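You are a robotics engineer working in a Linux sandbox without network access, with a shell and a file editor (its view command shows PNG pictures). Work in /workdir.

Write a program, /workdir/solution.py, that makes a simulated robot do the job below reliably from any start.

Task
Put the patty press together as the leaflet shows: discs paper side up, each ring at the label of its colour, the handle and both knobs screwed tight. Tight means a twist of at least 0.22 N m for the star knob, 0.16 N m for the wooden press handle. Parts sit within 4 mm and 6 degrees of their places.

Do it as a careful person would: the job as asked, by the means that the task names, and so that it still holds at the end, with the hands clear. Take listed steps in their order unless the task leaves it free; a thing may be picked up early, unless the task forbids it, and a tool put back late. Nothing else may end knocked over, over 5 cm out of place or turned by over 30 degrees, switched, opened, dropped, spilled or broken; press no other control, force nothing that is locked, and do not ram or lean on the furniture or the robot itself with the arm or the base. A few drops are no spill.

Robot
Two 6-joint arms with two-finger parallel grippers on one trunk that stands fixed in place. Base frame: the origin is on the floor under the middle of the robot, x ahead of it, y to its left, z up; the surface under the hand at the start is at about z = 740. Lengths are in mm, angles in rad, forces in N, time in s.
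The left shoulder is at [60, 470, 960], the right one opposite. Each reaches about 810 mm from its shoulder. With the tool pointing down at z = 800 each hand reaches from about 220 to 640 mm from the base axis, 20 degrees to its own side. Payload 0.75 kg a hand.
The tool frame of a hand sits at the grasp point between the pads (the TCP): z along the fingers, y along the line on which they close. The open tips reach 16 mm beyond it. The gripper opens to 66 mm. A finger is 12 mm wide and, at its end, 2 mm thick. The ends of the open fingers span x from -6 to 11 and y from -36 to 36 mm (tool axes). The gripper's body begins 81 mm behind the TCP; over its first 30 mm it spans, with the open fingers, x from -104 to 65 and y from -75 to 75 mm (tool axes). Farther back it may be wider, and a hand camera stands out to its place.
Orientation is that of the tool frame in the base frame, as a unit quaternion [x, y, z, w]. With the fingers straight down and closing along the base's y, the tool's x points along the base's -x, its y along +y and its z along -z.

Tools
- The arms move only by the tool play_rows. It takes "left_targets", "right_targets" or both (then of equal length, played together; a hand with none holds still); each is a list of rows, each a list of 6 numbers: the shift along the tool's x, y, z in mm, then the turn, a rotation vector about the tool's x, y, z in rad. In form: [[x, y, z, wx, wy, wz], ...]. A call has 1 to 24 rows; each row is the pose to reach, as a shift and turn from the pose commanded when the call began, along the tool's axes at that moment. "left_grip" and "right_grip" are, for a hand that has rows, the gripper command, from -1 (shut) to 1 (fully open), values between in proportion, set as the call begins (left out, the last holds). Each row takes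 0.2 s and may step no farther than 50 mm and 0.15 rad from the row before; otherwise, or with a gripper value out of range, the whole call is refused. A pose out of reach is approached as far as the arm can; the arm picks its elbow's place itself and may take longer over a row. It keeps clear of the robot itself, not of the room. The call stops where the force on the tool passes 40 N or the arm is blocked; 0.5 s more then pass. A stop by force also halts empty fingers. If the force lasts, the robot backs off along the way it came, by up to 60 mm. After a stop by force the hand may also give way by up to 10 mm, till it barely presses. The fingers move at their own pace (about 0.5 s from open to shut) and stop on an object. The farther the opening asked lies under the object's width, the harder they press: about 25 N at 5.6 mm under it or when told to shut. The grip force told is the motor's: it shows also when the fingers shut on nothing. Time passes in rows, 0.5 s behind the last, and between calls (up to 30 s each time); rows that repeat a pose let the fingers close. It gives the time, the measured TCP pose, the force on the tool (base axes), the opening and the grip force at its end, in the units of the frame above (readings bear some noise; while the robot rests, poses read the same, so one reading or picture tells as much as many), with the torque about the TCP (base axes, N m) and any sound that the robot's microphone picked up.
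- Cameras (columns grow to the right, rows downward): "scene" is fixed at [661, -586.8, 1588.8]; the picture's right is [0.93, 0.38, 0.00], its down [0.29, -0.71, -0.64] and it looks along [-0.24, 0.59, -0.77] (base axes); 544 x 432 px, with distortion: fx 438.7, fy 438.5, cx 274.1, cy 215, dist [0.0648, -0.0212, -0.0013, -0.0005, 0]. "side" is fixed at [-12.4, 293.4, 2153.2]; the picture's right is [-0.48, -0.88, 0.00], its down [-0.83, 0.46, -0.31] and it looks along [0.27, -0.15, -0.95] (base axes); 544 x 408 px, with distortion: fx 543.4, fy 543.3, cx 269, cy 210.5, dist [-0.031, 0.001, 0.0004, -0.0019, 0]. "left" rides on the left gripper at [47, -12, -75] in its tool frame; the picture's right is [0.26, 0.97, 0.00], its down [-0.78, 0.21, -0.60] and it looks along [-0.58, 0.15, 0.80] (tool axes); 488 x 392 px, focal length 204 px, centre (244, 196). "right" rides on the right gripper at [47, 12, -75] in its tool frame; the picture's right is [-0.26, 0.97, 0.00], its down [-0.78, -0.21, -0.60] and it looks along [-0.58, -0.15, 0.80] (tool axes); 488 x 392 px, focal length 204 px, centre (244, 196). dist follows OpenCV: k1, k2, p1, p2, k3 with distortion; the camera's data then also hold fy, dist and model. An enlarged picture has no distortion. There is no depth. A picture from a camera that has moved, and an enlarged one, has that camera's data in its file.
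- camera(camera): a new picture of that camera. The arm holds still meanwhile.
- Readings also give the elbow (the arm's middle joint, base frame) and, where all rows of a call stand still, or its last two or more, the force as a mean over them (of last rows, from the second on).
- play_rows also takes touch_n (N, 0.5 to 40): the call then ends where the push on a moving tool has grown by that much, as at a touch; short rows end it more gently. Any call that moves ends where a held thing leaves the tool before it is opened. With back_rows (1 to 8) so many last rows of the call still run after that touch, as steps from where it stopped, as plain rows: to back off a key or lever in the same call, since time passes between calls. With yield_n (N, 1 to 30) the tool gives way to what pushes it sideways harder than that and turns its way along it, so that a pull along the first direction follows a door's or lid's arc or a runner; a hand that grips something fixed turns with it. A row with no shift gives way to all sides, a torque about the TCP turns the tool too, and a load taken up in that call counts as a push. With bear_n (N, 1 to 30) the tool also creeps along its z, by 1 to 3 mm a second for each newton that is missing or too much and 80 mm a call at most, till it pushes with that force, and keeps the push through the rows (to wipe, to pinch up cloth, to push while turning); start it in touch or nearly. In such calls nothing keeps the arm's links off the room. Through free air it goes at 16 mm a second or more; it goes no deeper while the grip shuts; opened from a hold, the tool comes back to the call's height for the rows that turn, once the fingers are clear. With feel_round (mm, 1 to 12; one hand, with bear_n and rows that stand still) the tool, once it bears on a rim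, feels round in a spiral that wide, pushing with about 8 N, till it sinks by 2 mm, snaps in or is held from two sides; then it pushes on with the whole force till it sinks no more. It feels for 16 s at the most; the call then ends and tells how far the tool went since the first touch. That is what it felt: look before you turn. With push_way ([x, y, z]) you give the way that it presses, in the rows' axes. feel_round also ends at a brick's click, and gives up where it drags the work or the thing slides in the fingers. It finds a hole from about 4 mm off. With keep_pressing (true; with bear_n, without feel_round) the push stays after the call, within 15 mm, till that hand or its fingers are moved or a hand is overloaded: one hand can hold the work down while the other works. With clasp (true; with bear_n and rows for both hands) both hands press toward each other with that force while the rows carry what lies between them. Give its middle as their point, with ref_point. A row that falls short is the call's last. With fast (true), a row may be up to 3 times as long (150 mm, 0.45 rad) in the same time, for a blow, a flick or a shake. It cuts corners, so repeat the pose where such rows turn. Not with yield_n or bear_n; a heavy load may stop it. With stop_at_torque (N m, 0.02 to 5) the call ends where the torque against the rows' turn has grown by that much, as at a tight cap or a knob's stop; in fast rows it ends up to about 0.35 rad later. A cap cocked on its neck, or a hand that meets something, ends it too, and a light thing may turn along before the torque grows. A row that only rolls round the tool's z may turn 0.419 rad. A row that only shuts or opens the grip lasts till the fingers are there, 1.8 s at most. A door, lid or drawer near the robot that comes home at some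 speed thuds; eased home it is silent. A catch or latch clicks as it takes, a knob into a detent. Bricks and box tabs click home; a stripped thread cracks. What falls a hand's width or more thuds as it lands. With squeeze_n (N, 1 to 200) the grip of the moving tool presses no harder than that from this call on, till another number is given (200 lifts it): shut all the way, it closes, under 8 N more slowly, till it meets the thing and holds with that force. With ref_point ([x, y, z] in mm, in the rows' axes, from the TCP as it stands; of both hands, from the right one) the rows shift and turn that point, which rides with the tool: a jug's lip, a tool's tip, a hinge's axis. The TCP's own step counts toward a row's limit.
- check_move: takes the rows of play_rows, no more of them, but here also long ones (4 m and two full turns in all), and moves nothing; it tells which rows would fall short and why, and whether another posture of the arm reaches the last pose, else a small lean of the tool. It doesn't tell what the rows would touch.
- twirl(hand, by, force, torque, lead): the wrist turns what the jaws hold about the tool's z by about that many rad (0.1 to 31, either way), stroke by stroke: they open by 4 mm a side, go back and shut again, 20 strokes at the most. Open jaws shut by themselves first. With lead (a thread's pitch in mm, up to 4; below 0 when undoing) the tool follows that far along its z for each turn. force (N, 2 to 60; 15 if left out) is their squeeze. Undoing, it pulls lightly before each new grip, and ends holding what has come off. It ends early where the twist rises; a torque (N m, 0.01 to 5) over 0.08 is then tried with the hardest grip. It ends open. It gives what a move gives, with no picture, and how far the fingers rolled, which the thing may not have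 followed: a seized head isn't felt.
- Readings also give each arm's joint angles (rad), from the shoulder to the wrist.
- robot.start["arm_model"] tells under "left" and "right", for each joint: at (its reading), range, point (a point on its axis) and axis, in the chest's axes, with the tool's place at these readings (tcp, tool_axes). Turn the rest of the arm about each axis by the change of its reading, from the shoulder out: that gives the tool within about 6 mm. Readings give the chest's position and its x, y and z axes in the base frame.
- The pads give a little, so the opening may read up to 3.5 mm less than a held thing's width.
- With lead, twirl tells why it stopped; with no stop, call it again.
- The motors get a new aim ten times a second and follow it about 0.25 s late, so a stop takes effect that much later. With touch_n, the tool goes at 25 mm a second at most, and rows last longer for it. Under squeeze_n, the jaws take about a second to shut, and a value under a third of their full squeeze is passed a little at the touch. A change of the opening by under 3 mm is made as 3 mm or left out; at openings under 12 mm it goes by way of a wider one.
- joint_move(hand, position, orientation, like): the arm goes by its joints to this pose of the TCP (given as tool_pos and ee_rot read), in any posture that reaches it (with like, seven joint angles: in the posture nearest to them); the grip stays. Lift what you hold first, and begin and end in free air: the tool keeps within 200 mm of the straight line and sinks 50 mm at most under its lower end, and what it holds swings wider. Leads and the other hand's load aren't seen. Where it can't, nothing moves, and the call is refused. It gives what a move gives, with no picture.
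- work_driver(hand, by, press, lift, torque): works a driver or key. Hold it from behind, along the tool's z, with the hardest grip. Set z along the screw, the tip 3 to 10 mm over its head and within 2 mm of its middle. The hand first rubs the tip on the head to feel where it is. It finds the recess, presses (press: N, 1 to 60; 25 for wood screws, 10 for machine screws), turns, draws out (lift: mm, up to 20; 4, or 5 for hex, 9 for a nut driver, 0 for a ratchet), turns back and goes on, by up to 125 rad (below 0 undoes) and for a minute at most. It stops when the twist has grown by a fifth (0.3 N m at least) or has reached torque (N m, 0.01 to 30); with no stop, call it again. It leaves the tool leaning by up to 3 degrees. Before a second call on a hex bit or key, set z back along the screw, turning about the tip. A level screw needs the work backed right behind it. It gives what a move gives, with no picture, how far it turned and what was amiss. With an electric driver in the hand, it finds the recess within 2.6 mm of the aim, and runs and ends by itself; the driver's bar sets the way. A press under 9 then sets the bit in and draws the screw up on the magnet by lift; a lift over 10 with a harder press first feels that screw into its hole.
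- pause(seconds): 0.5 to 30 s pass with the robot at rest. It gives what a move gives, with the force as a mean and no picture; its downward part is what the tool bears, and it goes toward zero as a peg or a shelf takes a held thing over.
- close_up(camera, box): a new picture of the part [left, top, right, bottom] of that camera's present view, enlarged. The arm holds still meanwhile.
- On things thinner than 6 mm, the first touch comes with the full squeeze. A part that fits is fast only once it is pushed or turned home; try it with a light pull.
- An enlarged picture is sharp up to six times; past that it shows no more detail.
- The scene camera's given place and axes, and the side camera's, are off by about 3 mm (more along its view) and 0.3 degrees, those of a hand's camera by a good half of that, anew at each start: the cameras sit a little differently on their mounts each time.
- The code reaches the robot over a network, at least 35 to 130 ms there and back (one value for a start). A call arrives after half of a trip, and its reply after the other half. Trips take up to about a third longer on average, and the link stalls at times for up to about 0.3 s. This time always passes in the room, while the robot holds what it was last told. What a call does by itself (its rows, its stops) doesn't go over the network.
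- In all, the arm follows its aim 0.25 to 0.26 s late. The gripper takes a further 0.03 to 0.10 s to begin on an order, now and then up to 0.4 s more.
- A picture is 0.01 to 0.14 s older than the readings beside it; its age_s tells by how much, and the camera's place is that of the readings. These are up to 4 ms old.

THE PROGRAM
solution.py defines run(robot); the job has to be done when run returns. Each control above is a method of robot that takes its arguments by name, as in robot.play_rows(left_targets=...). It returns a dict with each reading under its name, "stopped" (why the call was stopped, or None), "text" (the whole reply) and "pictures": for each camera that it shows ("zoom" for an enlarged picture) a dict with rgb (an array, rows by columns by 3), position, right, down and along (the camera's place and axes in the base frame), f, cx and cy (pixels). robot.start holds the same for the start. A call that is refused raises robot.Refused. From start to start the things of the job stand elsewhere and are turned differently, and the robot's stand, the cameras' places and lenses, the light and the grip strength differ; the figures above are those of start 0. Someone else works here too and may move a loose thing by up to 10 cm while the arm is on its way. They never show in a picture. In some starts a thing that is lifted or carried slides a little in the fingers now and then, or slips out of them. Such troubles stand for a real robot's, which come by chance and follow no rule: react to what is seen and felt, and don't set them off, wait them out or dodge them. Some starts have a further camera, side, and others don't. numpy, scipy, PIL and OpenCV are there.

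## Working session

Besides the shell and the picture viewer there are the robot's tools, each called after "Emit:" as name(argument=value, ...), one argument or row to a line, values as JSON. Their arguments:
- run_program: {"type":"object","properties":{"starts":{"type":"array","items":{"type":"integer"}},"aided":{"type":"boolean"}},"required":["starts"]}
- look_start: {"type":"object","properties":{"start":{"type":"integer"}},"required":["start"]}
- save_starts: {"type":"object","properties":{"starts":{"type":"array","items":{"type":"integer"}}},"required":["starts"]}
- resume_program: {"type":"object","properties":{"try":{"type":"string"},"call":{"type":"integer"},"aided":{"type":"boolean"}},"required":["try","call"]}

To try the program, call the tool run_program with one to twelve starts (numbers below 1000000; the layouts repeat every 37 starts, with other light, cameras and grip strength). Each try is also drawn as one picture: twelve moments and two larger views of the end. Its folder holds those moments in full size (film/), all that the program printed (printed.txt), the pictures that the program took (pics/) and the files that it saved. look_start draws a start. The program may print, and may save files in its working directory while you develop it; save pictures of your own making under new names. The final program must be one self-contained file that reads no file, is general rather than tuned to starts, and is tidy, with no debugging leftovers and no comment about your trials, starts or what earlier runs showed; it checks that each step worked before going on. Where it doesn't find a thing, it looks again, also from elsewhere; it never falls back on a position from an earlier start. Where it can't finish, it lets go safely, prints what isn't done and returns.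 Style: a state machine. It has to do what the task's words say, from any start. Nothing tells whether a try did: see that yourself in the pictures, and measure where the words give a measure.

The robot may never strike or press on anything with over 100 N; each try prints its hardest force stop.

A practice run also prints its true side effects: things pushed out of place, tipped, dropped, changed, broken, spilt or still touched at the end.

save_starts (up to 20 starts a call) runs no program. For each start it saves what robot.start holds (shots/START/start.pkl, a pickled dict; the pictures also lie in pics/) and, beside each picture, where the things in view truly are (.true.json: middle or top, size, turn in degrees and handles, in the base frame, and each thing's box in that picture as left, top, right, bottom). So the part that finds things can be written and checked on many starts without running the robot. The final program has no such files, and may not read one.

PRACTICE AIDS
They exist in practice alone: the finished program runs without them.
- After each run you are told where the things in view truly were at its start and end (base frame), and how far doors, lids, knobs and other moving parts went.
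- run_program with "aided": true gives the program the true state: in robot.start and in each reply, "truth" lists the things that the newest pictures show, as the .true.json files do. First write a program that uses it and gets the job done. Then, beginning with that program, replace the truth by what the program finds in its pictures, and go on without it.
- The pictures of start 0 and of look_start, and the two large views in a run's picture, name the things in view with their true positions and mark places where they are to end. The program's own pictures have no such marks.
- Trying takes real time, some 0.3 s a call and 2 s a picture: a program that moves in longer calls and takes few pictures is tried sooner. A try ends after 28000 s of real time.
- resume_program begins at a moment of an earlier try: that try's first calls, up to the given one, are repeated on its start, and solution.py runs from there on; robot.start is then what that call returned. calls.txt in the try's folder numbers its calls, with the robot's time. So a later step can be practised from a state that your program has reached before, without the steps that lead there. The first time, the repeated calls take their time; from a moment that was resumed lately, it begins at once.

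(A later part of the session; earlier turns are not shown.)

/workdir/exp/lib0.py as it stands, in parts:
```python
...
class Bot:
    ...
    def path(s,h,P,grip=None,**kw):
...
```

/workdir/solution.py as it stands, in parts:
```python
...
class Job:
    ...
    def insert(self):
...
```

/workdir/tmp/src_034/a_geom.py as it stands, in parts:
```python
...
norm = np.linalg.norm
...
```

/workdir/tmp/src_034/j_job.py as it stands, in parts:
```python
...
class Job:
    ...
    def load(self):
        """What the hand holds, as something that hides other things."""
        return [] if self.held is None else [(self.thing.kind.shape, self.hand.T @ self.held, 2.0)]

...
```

View /workdir/tmp/m.png

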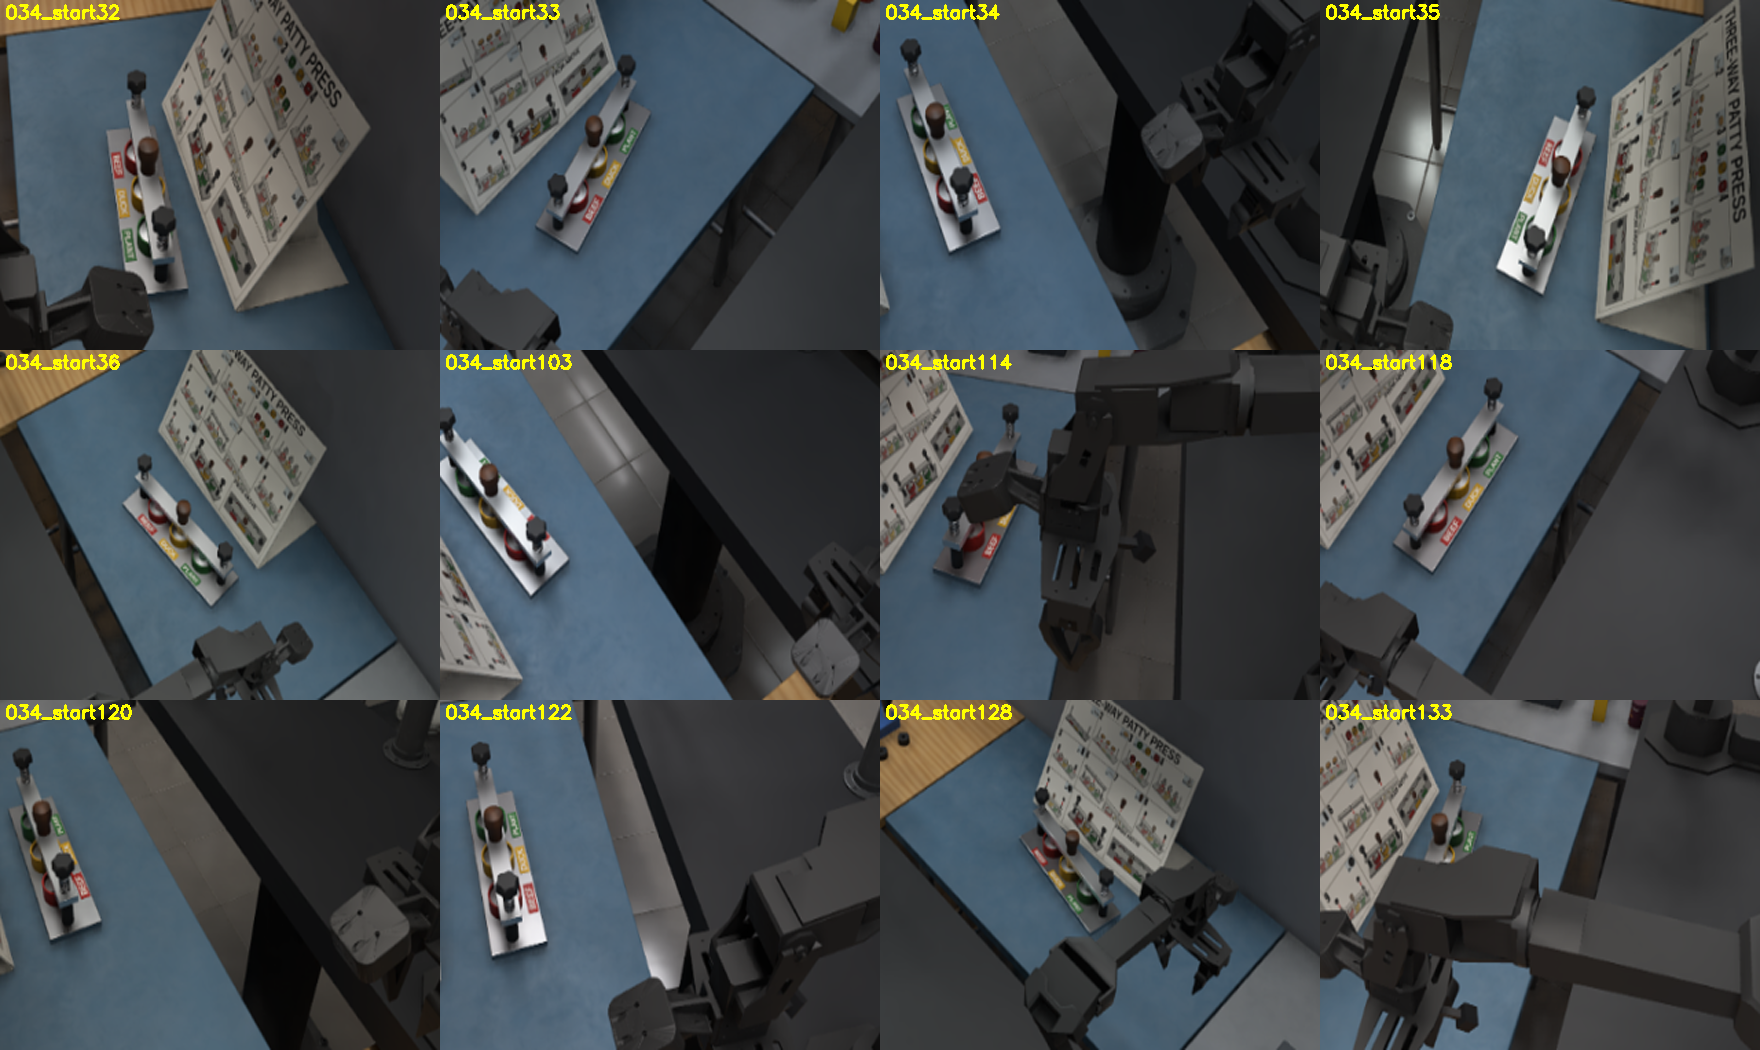

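```bash
cd /workdir && python3 - <<'E'
import cv2,numpy as np,glob
ims=[]
for n in ['1059_zoom','1062_zoom','1063_right','1070_zoom','1071_right','1102_zoom','1103_right','1110_zoom','1131_right','1138_zoom','1158_zoom','1188_right']:
    im=cv2.resize(cv2.imread(f'runs/034_start36/pics/{n}.png'),(440,354)); cv2.putText(im,n,(5,18),0,.6,(0,255,255),2); ims.append(im)
cv2.imwrite('tmp/m.png',np.vstack([np.hstack(ims[i:i+4]) for i in range(0,len(ims),4)]))
E
awk '$1>=1025 && $1<=1075' runs/034_start36/calls.txt | tr '\n' ';'; cat runs/034_start36/pics/1071_right.json; cat runs/034_start36/pics/1102_zoom.json
```

```text
1025 1066.8 s joint_move;1026 1067.6 s joint_move;1027 1068.4 s joint_move;1028 1069.2 s joint_move;1029 1070.0 s joint_move;1030 1070.8 s joint_move;1031 1071.6 s joint_move;1032 1072.3 s joint_move;1033 1073.1 s joint_move;1034 1073.9 s joint_move;1035 1074.7 s joint_move;1036 1075.5 s joint_move;1037 1076.3 s joint_move;1038 1077.1 s joint_move;1039 1077.9 s joint_move;1040 1081.1 s play_rows;1041 1081.9 s joint_move;1042 1082.0 s close_up;1043 1082.1 s camera;1044 1084.4 s joint_move;1045 1085.3 s joint_move;1046 1086.0 s joint_move;1047 1086.8 s joint_move;1048 1087.6 s joint_move;1049 1088.5 s joint_move;1050 1088.5 s close_up;1051 1089.4 s joint_move;1052 1090.2 s joint_move;1053 1090.9 s joint_move;1054 1091.7 s joint_move;1055 1092.5 s joint_move;1056 1093.3 s joint_move;1057 1094.0 s joint_move;1058 1094.8 s joint_move;1059 1096.8 s play_rows;1060 1097.6 s joint_move;1061 1098.4 s joint_move;1062 1099.2 s joint_move;1063 1100.0 s joint_move;1064 1100.8 s joint_move;1065 1101.6 s joint_move;1066 1102.4 s joint_move;1067 1103.2 s joint_move;1068 1105.0 s play_rows;1069 1106.8 s play_rows;1070 1107.6 s joint_move;1071 1107.7 s camera;1072 1110.2 s joint_move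;1073 1111.0 s joint_move;1074 1111.8 s joint_move;1075 1112.6 s joint_move;{"position": [413.9, -71.4, 941.8], "right": [-0.439, 0.8916, 0.112], "down": [0.511, 0.1451, 0.8472], "along": [0.739, 0.4291, -0.5193], "f": 204.1, "cx": 244.0, "cy": 196.0, "age_s": 0.037}{"position": [290.9, -50.2, 895.6], "right": [-0.2629, 0.9567, 0.1252], "down": [0.52, 0.0312, 0.8536], "along": [0.8127, 0.2895, -0.5056], "f": 204.5, "cx": 244.5, "cy": 196.4, "age_s": 0.044}
```

View /workdir/tmp/m.png

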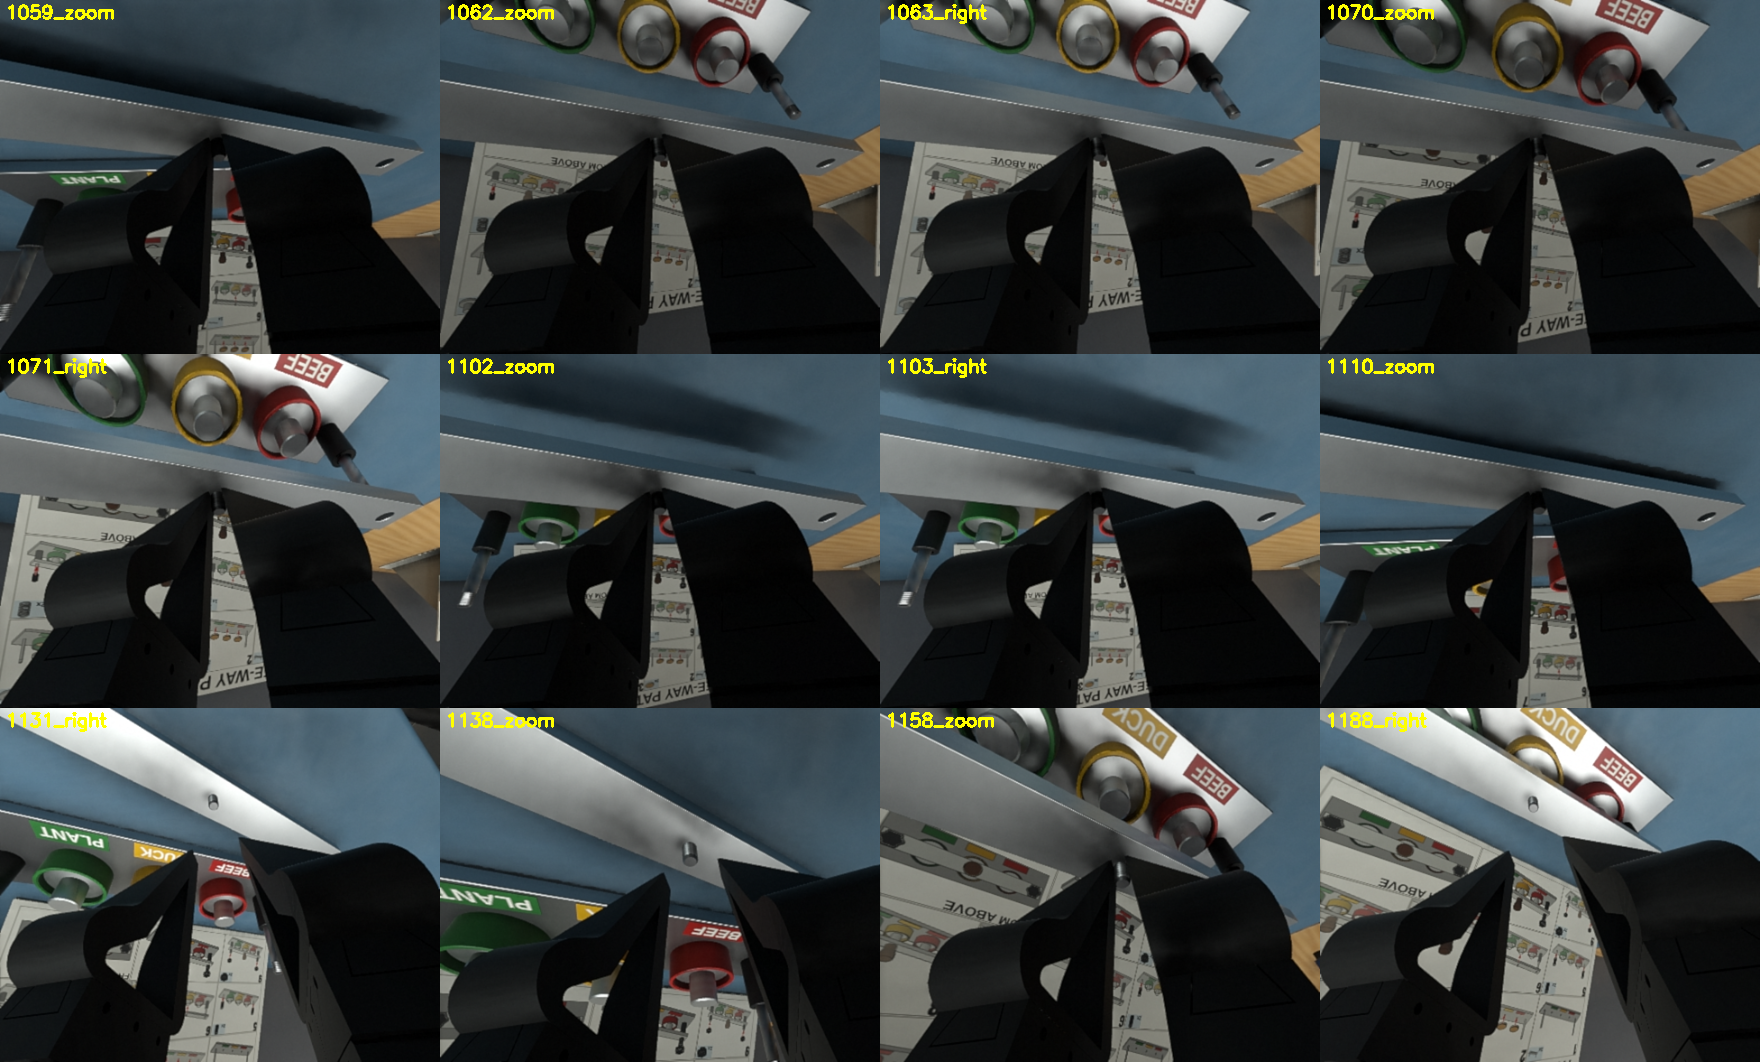

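```bash
cd /workdir && awk '$1>=985 && $1<=1043' runs/034_start36/calls.txt | awk '{printf "%s %s(+%.1f) %s; ", $1,$2,$2-p,$4; p=$2}'; echo; cat exp/spy.py | head -120
```

```text
985 1035.6(+1035.6) joint_move; 986 1036.4(+0.8) joint_move; 987 1037.2(+0.8) joint_move; 988 1037.3(+0.1) close_up; 989 1038.2(+0.9) joint_move; 990 1039.0(+0.8) joint_move; 991 1039.7(+0.7) joint_move; 992 1040.5(+0.8) joint_move; 993 1041.3(+0.8) joint_move; 994 1042.8(+1.5) play_rows; 995 1043.6(+0.8) joint_move; 996 1044.4(+0.8) joint_move; 997 1045.2(+0.8) joint_move; 998 1046.0(+0.8) joint_move; 999 1046.8(+0.8) joint_move; 1000 1046.9(+0.1) close_up; 1001 1050.4(+3.5) play_rows; 1002 1051.2(+0.8) joint_move; 1003 1051.2(+0.0) close_up; 1004 1051.4(+0.2) camera; 1005 1052.2(+0.8) joint_move; 1006 1053.1(+0.9) joint_move; 1007 1053.9(+0.8) joint_move; 1008 1054.7(+0.8) joint_move; 1009 1055.5(+0.8) joint_move; 1010 1055.6(+0.1) close_up; 1011 1055.7(+0.1) camera; 1012 1056.7(+1.0) joint_move; 1013 1057.5(+0.8) joint_move; 1014 1058.3(+0.8) joint_move; 1015 1059.0(+0.7) joint_move; 1016 1059.8(+0.8) joint_move; 1017 1060.6(+0.8) joint_move; 1018 1061.4(+0.8) joint_move; 1019 1062.1(+0.7) joint_move; 1020 1062.9(+0.8) joint_move; 1021 1063.7(+0.8) joint_move; 1022 1064.5(+0.8) joint_move; 1023 1065.2(+0.7) joint_move; 1024 1066.0(+0.8) joint_move; 1025 1066.8(+0.8) joint_move; 1026 1067.6(+0.8) joint_move; 1027 1068.4(+0.8) joint_move; 1028 1069.2(+0.8) joint_move; 1029 1070.0(+0.8) joint_move; 1030 1070.8(+0.8) joint_move; 1031 1071.6(+0.8) joint_move; 1032 1072.3(+0.7) joint_move; 1033 1073.1(+0.8) joint_move; 1034 1073.9(+0.8) joint_move; 1035 1074.7(+0.8) joint_move; 1036 1075.5(+0.8) joint_move; 1037 1076.3(+0.8) joint_move; 1038 1077.1(+0.8) joint_move; 1039 1077.9(+0.8) joint_move;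 1040 1081.1(+3.2) play_rows; 1041 1081.9(+0.8) joint_move; 1042 1082.0(+0.1) close_up; 1043 1082.1(+0.1) camera; 


# ===== development only =====
import pickle, time, traceback, sys
np.set_printoptions(precision=1, suppress=True, linewidth=200)
PICS=[]; NOTES=open('notes.txt','w'); FITS=[]
def note(*a):
    print(*a,file=NOTES,flush=True)
class Spy:
    def __init__(s,robot): s.robot=robot; s.start=robot.start; s.Refused=robot.Refused; s.truth=robot.start.get('truth'); s.hands={}; s.tag=''; s.n=0; s.clock=0
    def __getattr__(s,name):
        f=getattr(s.robot,name)
        def call(**kw):
            if time.time()-T0>CAP: raise Cap()
            s.n+=1; r=f(**kw); s.clock=r.get('clock',s.clock)
            if name in('camera','close_up'):
                s.truth=r.get('truth'); h=s.hands.get(kw['camera']); d=dict(list(r['pictures'].values())[0]); d['rgb']=cv2.imencode('.jpg',d['rgb'],[1,97,cv2.IMWRITE_JPEG_SAMPLING_FACTOR,cv2.IMWRITE_JPEG_SAMPLING_FACTOR_444])[1]
                PICS.append(dict(n=s.n,tag=s.tag,cam=kw['camera'],data=d,truth=s.truth,**(dict(T=h.T,q=h.q,mount=h.mount,width=h.width,base=h.calibration.base) if h else {})))
            else:
                if r.get('stopped'): note('   STOP',s.n,r['stopped'])
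                for l in r['text'].split('\n'):
                    if 'ound' in l or 'heard' in l: note('   SOUND',s.n,l[-200:])
            return r
        return call
_picture=Hand.picture
def picture(s,data):
    p=_picture(s,data); p.index=len(PICS)-1; return p
Hand.picture=picture
MOVES=[]
_send=Hand.send
def send(s,commands,width=None,**o):
    m=dict(n=SPY.n,side=s.side,c0=s.command,q0=s.q,commands=np.array(commands),tag=SPY.tag,by=sys._getframe(1).f_code.co_name,by2=sys._getframe(2).f_code.co_name,load=JOB.held is not None and JOB.thing.kind.name); MOVES.append(m)
    try: _send(s,commands,width,**o)
    finally: m.update(q=s.q,F=s.force,M=s.torque,width=s.width,clock=SPY.clock)
Hand.send=send
_anchor=Hand.anchor
def anchor(s,command):
    m=dict(n=SPY.n,side=s.side,c0=s.command,q0=s.q,commands=np.array([command]),tag=SPY.tag,by='anchor',by2=sys._getframe(2).f_code.co_name,sense=s.sense.copy()); MOVES.append(m)
    try: _anchor(s,command)
    finally: m.update(q=s.q,F=s.force,M=s.torque,width=s.width,clock=SPY.clock)
Hand.anchor=anchor
CAP=8400; T0=time.time()
class Cap(Exception): pass
KINDS=[DISC,*RINGS.values(),FOLLOWER,SLEEVE,BAR,HANDLE,SPRING,KNOB,BASE]
def true_of(kind,T):
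    c=[t for t in (SPY.truth or []) if all(w in t['name'].split() for w in kind.name.split())]
    m=apply(T,(0,-8,43) if kind is BASE else (0,0,kind.height/2))
    if not c: return ''
    t=min(c,key=lambda t:norm(np.array(t['centre'])-m)); return 'err %s tilt %s'%(m-t['centre'],t['tilt'])
_search=search
def search(pictures,shape,prior,others,reach,yaws=(0.0,),starts=None):
    f=_search(pictures,shape,prior,others,reach,yaws,starts); k=[k for k in KINDS if k.shape is shape][0]
    names=[([q.name for q in KINDS if q.shape is o[0]][0],o[1],o[2]) for o in others if o[0] is not POSTS]
    FITS.append(dict(pics=[(p.index,p.place.copy()) for p in pictures],kind=k.name,prior=(prior.T,prior.spread),T=f.T,others=names,support=f.support,starts=starts,reach=reach,by=sys._getframe(1).f_code.co_name))
    note('   fit%d'%(len(FITS)-1),sys._getframe(1).f_code.co_name,k.name,'sup %.2f n %d'%(f.support,f.count),change(prior.T,f.T)*[1,1,1,57,57,57]); return f
def wrapm(cls,name,after):
    f=getattr(cls,name)
    def g(s,*a,**k):
        r=f(s,*a,**k); after(s,r,*a,**k); return r
    setattr(cls,name,g)
def rel(T): return apply(inv(JOB.calibration.base),T[:3,3])
wrapm(Job,'locate',lambda s,r,kind,*a,**k:note('      at',r[:3,3],rel(r),true_of(kind,r)))
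wrapm(Job,'see_held',lambda s,r,*a,**k:note('      held',s.held[:3,3],'w',s.hand.width,true_of(s.thing.kind,s.hand.T@s.held)))
wrapm(Job,'see_base',lambda s,r,*a,**k:note('      base',true_of(BASE,s.calibration.base),'' if s.held is None else '| held '+true_of(s.thing.kind,s.hand.T@s.held)))
MM=[1,1,1,57,57,57]
def counted(name,fmt):
    f=getattr(Hand,name)
    def g(s,*a,**k):
        n=SPY.n; r=f(s,*a,**k); note('      '+name,SPY.n-n,'calls',*fmt(s,r,*a,**k)); return r
    setattr(Hand,name,g)
counted('come_down_to',lambda s,r,T:(change(s.T,T)*MM,))
STEPS=[]
wrapm(Hand,'steer',lambda s,r,T,p,*a:STEPS.append(s.miss(T,p)))
counted('lower',lambda s,r,T,p,*a,**k:(s.miss(T,p)*MM,rel(s.T@pose(p)),'' if k.get('guided') else ' '.join('%.1f'%norm(m[:2]) for m in STEPS),STEPS.clear() or ''))
counted('circle',lambda s,r,T,p,a,*b,**k:('%d'%(a/DEG),rel(s.T@pose(p)),'Mz %.2f w %.1f'%(r,s.width)))
wrapm(Job,'choose',lambda s,r:r is State.APPROACH and note('   plan',s.thing.kind.name,s.move.pick.hand.side,s.move.pick.lean,'ends'*(s.move.pick.kind is HANDLE_ENDS),'%.1f %.1f'%(s.move.pick.cost,s.move.put.cost),s.thing.middle,None if s.move.spot is None else s.move.spot[:3,3]))
wrapm(Job,'survey',lambda s,r:note('   found',[(t.kind.name,*t.middle[:2].astype(int).tolist()) for t in s.world.things],'missing',[k.name for k in s.world.missing()]))
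_ps=plan_strokes
def plan_strokes(*a):
    r=_ps(*a); note('   strokes',r.hand.side,r.lean,'first %d span %d cost %.1f'%(r.first/DEG,r.span/DEG,r.cost)); return r
_fs=find_slid
def find_slid(p,k,h,o):
    r=_fs(p,k,h,o); note('   slid? sup %.2f n %d'%(r.support,r.count),change(h,r.T)*MM); return r
def dump(job):
    w=job.world; idx=lambda l,x:None if x is None else l.index(x)
    way=lambda y:y and (y.hand.side,y.lean,y.tool,y.cost,y.grip,y.kind is HANDLE_ENDS)
    return dict(cal=(job.calibration.x,job.calibration.P),hands=[{k:v for k,v in vars(h).items() if k not in('robot','calibration','link','reply')} for h in job.hands],hand=job.hands.index(job.hand),
      things=[(t.kind.name,t.T,t.merit,t.home) for t in w.things],doubt=job.doubt,spent=dict(job.spent),slots=[{k:v for k,v in vars(s).items() if k in('height','tight','aside')} for s in w.slots],slot=idx(w.slots,job.slot),leaflet=w.leaflet.T,outline=w.ground.outline,held=job.held,
      thing=job.thing and (job.thing.kind.name,job.thing.T,w.things.index(job.thing) if job.thing in w.things else None),move=job.move and (way(job.move.pick),way(job.move.put),job.move.spot,job.move.cost))
def restore(job,d):
    w=job.world; K={k.name:k for k in KINDS}; H={h.side:h for h in job.hands}; job.calibration.x,job.calibration.P=d['cal']
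    for h,v in zip(job.hands,d['hands']): vars(h).update(v)
    job.hand=job.hands[d['hand']]; w.things=[Thing(K[n],*r) for n,*r in d['things']]; job.doubt=d.get('doubt',False); job.spent=Counter(d.get('spent',{})); w.has_base=True; w.leaflet.T=d['leaflet']; w.ground.outline=d['outline']; job.held=d['held']
    for s,v in zip(w.slots,d['slots']):
        if v.pop('filled',False): s.height=s.seat
        vars(s).update(v)
    job.slot=None if d['slot'] is None else w.slots[d['slot']]
    if d['thing']: job.thing=Thing(K[d['thing'][0]],d['thing'][1]) if d['thing'][2] is None else w.things[d['thing'][2]]
    if d['move']: job.move=Move(*[y and Way(H[y[0]],HANDLE_ENDS if y[5:]==(True,) else job.thing.kind,*y[1:5]) for y in d['move'][:2]],*d['move'][2:])
SNAPS={}
def wrap_state(name):
    f=getattr(Job,name)
    def g(s):
        SPY.tag=name+' '+(s.slot.name[:12] if s.slot else ''); note('[%d] %s'%(SPY.n,SPY.tag),'t=%.0f cpu=%.0f real=%.0f'%(SPY.clock,time.process_time(),time.time()-T0))
        SNAPS.setdefault(SPY.n,pickle.dumps((name,dump(s))))
        if STOP(s,name): return State.END
        try: return f(s)
        except Trouble as e: note('   TROUBLE',e); raise
    setattr(Job,name,g)
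for st in State:
    if st is not State.END: wrap_state(st.name.lower())
STOP=lambda job,name:False
RESUME=None
def run(robot):
    global SPY,JOB
    SPY=Spy(robot)
    if RESUME: SPY.start=dict(robot.start,**RESUME[1]); SPY.n=RESUME[2]
    JOB=job=Job(SPY); SPY.hands={h.side:h for h in job.hands}
    try:
        if RESUME:
```

```bash
cd /workdir && cat > exp/frc.py <<'E'
from lg import *
import glob,os
rows=[]
for run in [os.path.basename(r) for a in sys.argv[1:] for r in sorted(glob.glob('runs/'+a+'*'))]:
    d=pickle.load(open(f'runs/{run}/log.pkl','rb'))
    for m in d['moves']:
        if 'F' in m: rows.append((norm(m['F']),run,m['n'],m['tag'],m['by'],m['by2'],np.round(m['F'])))
rows.sort(key=lambda r:-r[0])
for r in rows[:40]: print('%.0f'%r[0],*r[1:])
by={}
for r in rows: by.setdefault(' '.join(r[3].split()[:2]),[]).append(r[0])
for k,v in sorted(by.items(),key=lambda kv:-max(kv[1]))[:16]: print(k,len(v),np.round(np.percentile(v,[50,99,100])))
E
./py exp/frc.py 032 033; cat exp/mv.py
```

```text
31 032_start30 2538 recover knob on the  anchor glide [ 20. -24.  -3.]
31 032_start30 2696 recover knob on the  anchor glide [ 20. -23.  -3.]
31 032_start30 972 recover follower at  anchor glide [29. -9. -4.]
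31 032_start30 2570 recover knob on the  anchor glide [ 22. -21.  -1.]
30 032_start30 2697 recover knob on the  anchor glide [ 20. -23.  -2.]
30 032_start30 2537 recover knob on the  anchor glide [ 21. -22.  -1.]
30 032_start30 2636 recover knob on the  anchor glide [ 20. -23.   0.]
30 032_start30 2743 screw knob on the  anchor glide [ 21. -22.  -0.]
30 032_start30 2744 screw knob on the  anchor glide [ 20. -22.  -1.]
30 032_start31 206 insert disc at the  anchor steer [ 21. -21.  -6.]
30 032_start30 2554 screw knob on the  grip take_hold [-21.  21.  -0.]
30 032_start31 829 grasp sleeve on th anchor steer [ 15. -24.  -8.]
29 033_start31 453 insert yellow ring anchor glide [ 20. -20.  -4.]
29 032_start30 2571 recover knob on the  anchor glide [ 21. -20.  -2.]
29 032_start30 2607 recover knob on the  anchor glide [ 19. -22.  -1.]
29 032_start21 2211 screw knob on the  anchor circle [ 25. -14.  -4.]
29 032_start25 1954 screw knob on the  anchor circle [ 25. -14.  -4.]
29 033_start30 2106 screw knob on the  follow circle [-26.  12.   6.]
29 032_start31 224 insert disc at the  anchor glide [ 20. -20.  -4.]
29 032_start21 2183 screw knob on the  anchor circle [ 25. -14.  -3.]
29 033_start57 218 insert disc at the  anchor glide [ 19. -21.  -5.]
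29 032_start21 2624 screw knob on the  anchor circle [ 24. -14.  -4.]
28 032_start25 1884 screw knob on the  anchor circle [ 25. -14.  -4.]
28 032_start27 483 insert yellow ring anchor glide [ 18. -21.  -5.]
28 032_start31 207 insert disc at the  anchor steer [ 19. -20.  -6.]
28 032_start25 1998 screw knob on the  anchor circle [ 24. -14.  -5.]
28 032_start30 967 recover follower at  anchor glide [26. -8. -9.]
28 032_start21 2375 screw knob on the  anchor circle [ 24. -14.  -4.]
28 032_start25 1939 screw knob on the  anchor circle [ 24. -14.  -4.]
28 032_start30 968 recover follower at  anchor glide [26. -9. -8.]
28 032_start21 2474 screw knob on the  anchor circle [ 25. -13.  -3.]
28 032_start25 1969 screw knob on the  anchor circle [ 24. -14.  -4.]
28 033_start61 441 insert red ring anchor glide [ 14. -24.  -4.]
28 032_start23 892 grasp follower at  anchor glide [26. -9. -8.]
28 032_start25 1897 screw knob on the  anchor circle [ 24. -13.  -4.]
28 032_start25 2024 screw knob on the  anchor circle [ 24. -14.  -4.]
28 032_start30 2745 screw knob on the  anchor glide [ 18. -21.  -2.]
28 032_start21 2542 screw knob on the  anchor circle [ 24. -14.  -4.]
28 032_start22 276 insert disc at the  anchor glide [ 17. -22.  -5.]
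28 032_start21 2198 screw knob on the  anchor circle [ 24. -13.  -3.]
recover knob 85 [ 8. 31. 31.]
recover follower 51 [12. 30. 31.]
screw knob 11625 [ 7. 24. 30.]
insert disc 1777 [ 7. 25. 30.]
grasp sleeve 1069 [ 5. 24. 30.]
insert yellow 621 [ 7. 25. 29.]
insert red 628 [ 8. 25. 28.]
grasp follower 1895 [ 7. 22. 28.]
screw handle 4771 [ 8. 23. 28.]
insert bar 945 [ 5. 24. 28.]
insert spring 1161 [ 6. 22. 28.]
grasp handle 493 [ 8. 22. 27.]
insert follower 1772 [ 6. 23. 27.]
insert knob 1008 [ 6. 23. 27.]
insert handle 526 [ 6. 24. 26.]
insert green 610 [ 7. 24. 26.]
from lg import *
run,a,b=sys.argv[1],int(sys.argv[2]),int(sys.argv[3])
L=Log(run).d; links={k:Linkage(L['start'],k) for k in('left','right')}
np.set_printoptions(precision=1,suppress=True,linewidth=220)
for m in L['moves']:
    if a<=m['n']<=b:
        l=links[m['side']]; c=m['commands'][-1]
        print(m['n'],m['by'][:7].ljust(7),m['by2'][:9].ljust(9),'q',np.round(m['q'],3).tolist(),'lag',(c-m['q'])*1000,'T',l.forward(m['q'])[:3,3],'F',m['F'],'w',m['width'],'sl %.2f'%l.slack(m['q']))
```

```bash
cd /workdir && cp solution.py tmp/solution_034.py && sed -i "s/F=s.force,/F=np.array(s.reply[s.side+'_ft_force']),/" exp/spy.py && grep -n "\.force" exp/spy.py; ./mk spy && python3 -c "
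import os; os.chdir('/tmp'); import sys; sys.path.insert(0,'/workdir'); import solution; print('ok')"; sed -n 120,140p exp/spy.py; cat brief
```

```text
ok
        if RESUME:
            name,d=pickle.loads(RESUME[0]); restore(job,d); Job.survey=lambda s:State[name.upper()]
        job.run()
    except Cap: print('CAP')
    except Exception: note(traceback.format_exc()); print(traceback.format_exc()[-600:])
    finally:
        pickle.dump(dict(pics=PICS,fits=FITS,snaps=SNAPS,moves=MOVES,start={k:v for k,v in SPY.start.items() if k not in('pictures','text')}),open('log.pkl','wb'))
        print('calls',SPY.n,'cpu %.0f'%time.process_time(),'done',sum(s.done for s in job.world.slots))
#!/bin/bash
# brief RUN... : troubles and last lines
cd /workdir; for r in "$@"; do for d in runs/${r}*; do echo "== $d"; grep -v "torque grew" $d/notes.txt | grep -B${B:-3} -A${A:-0} "TROUBLE\|Traceback\|STOP\|SOUND" | cut -c1-150 | tail -${N:-24}; tail -1 $d/notes.txt; done; done
```

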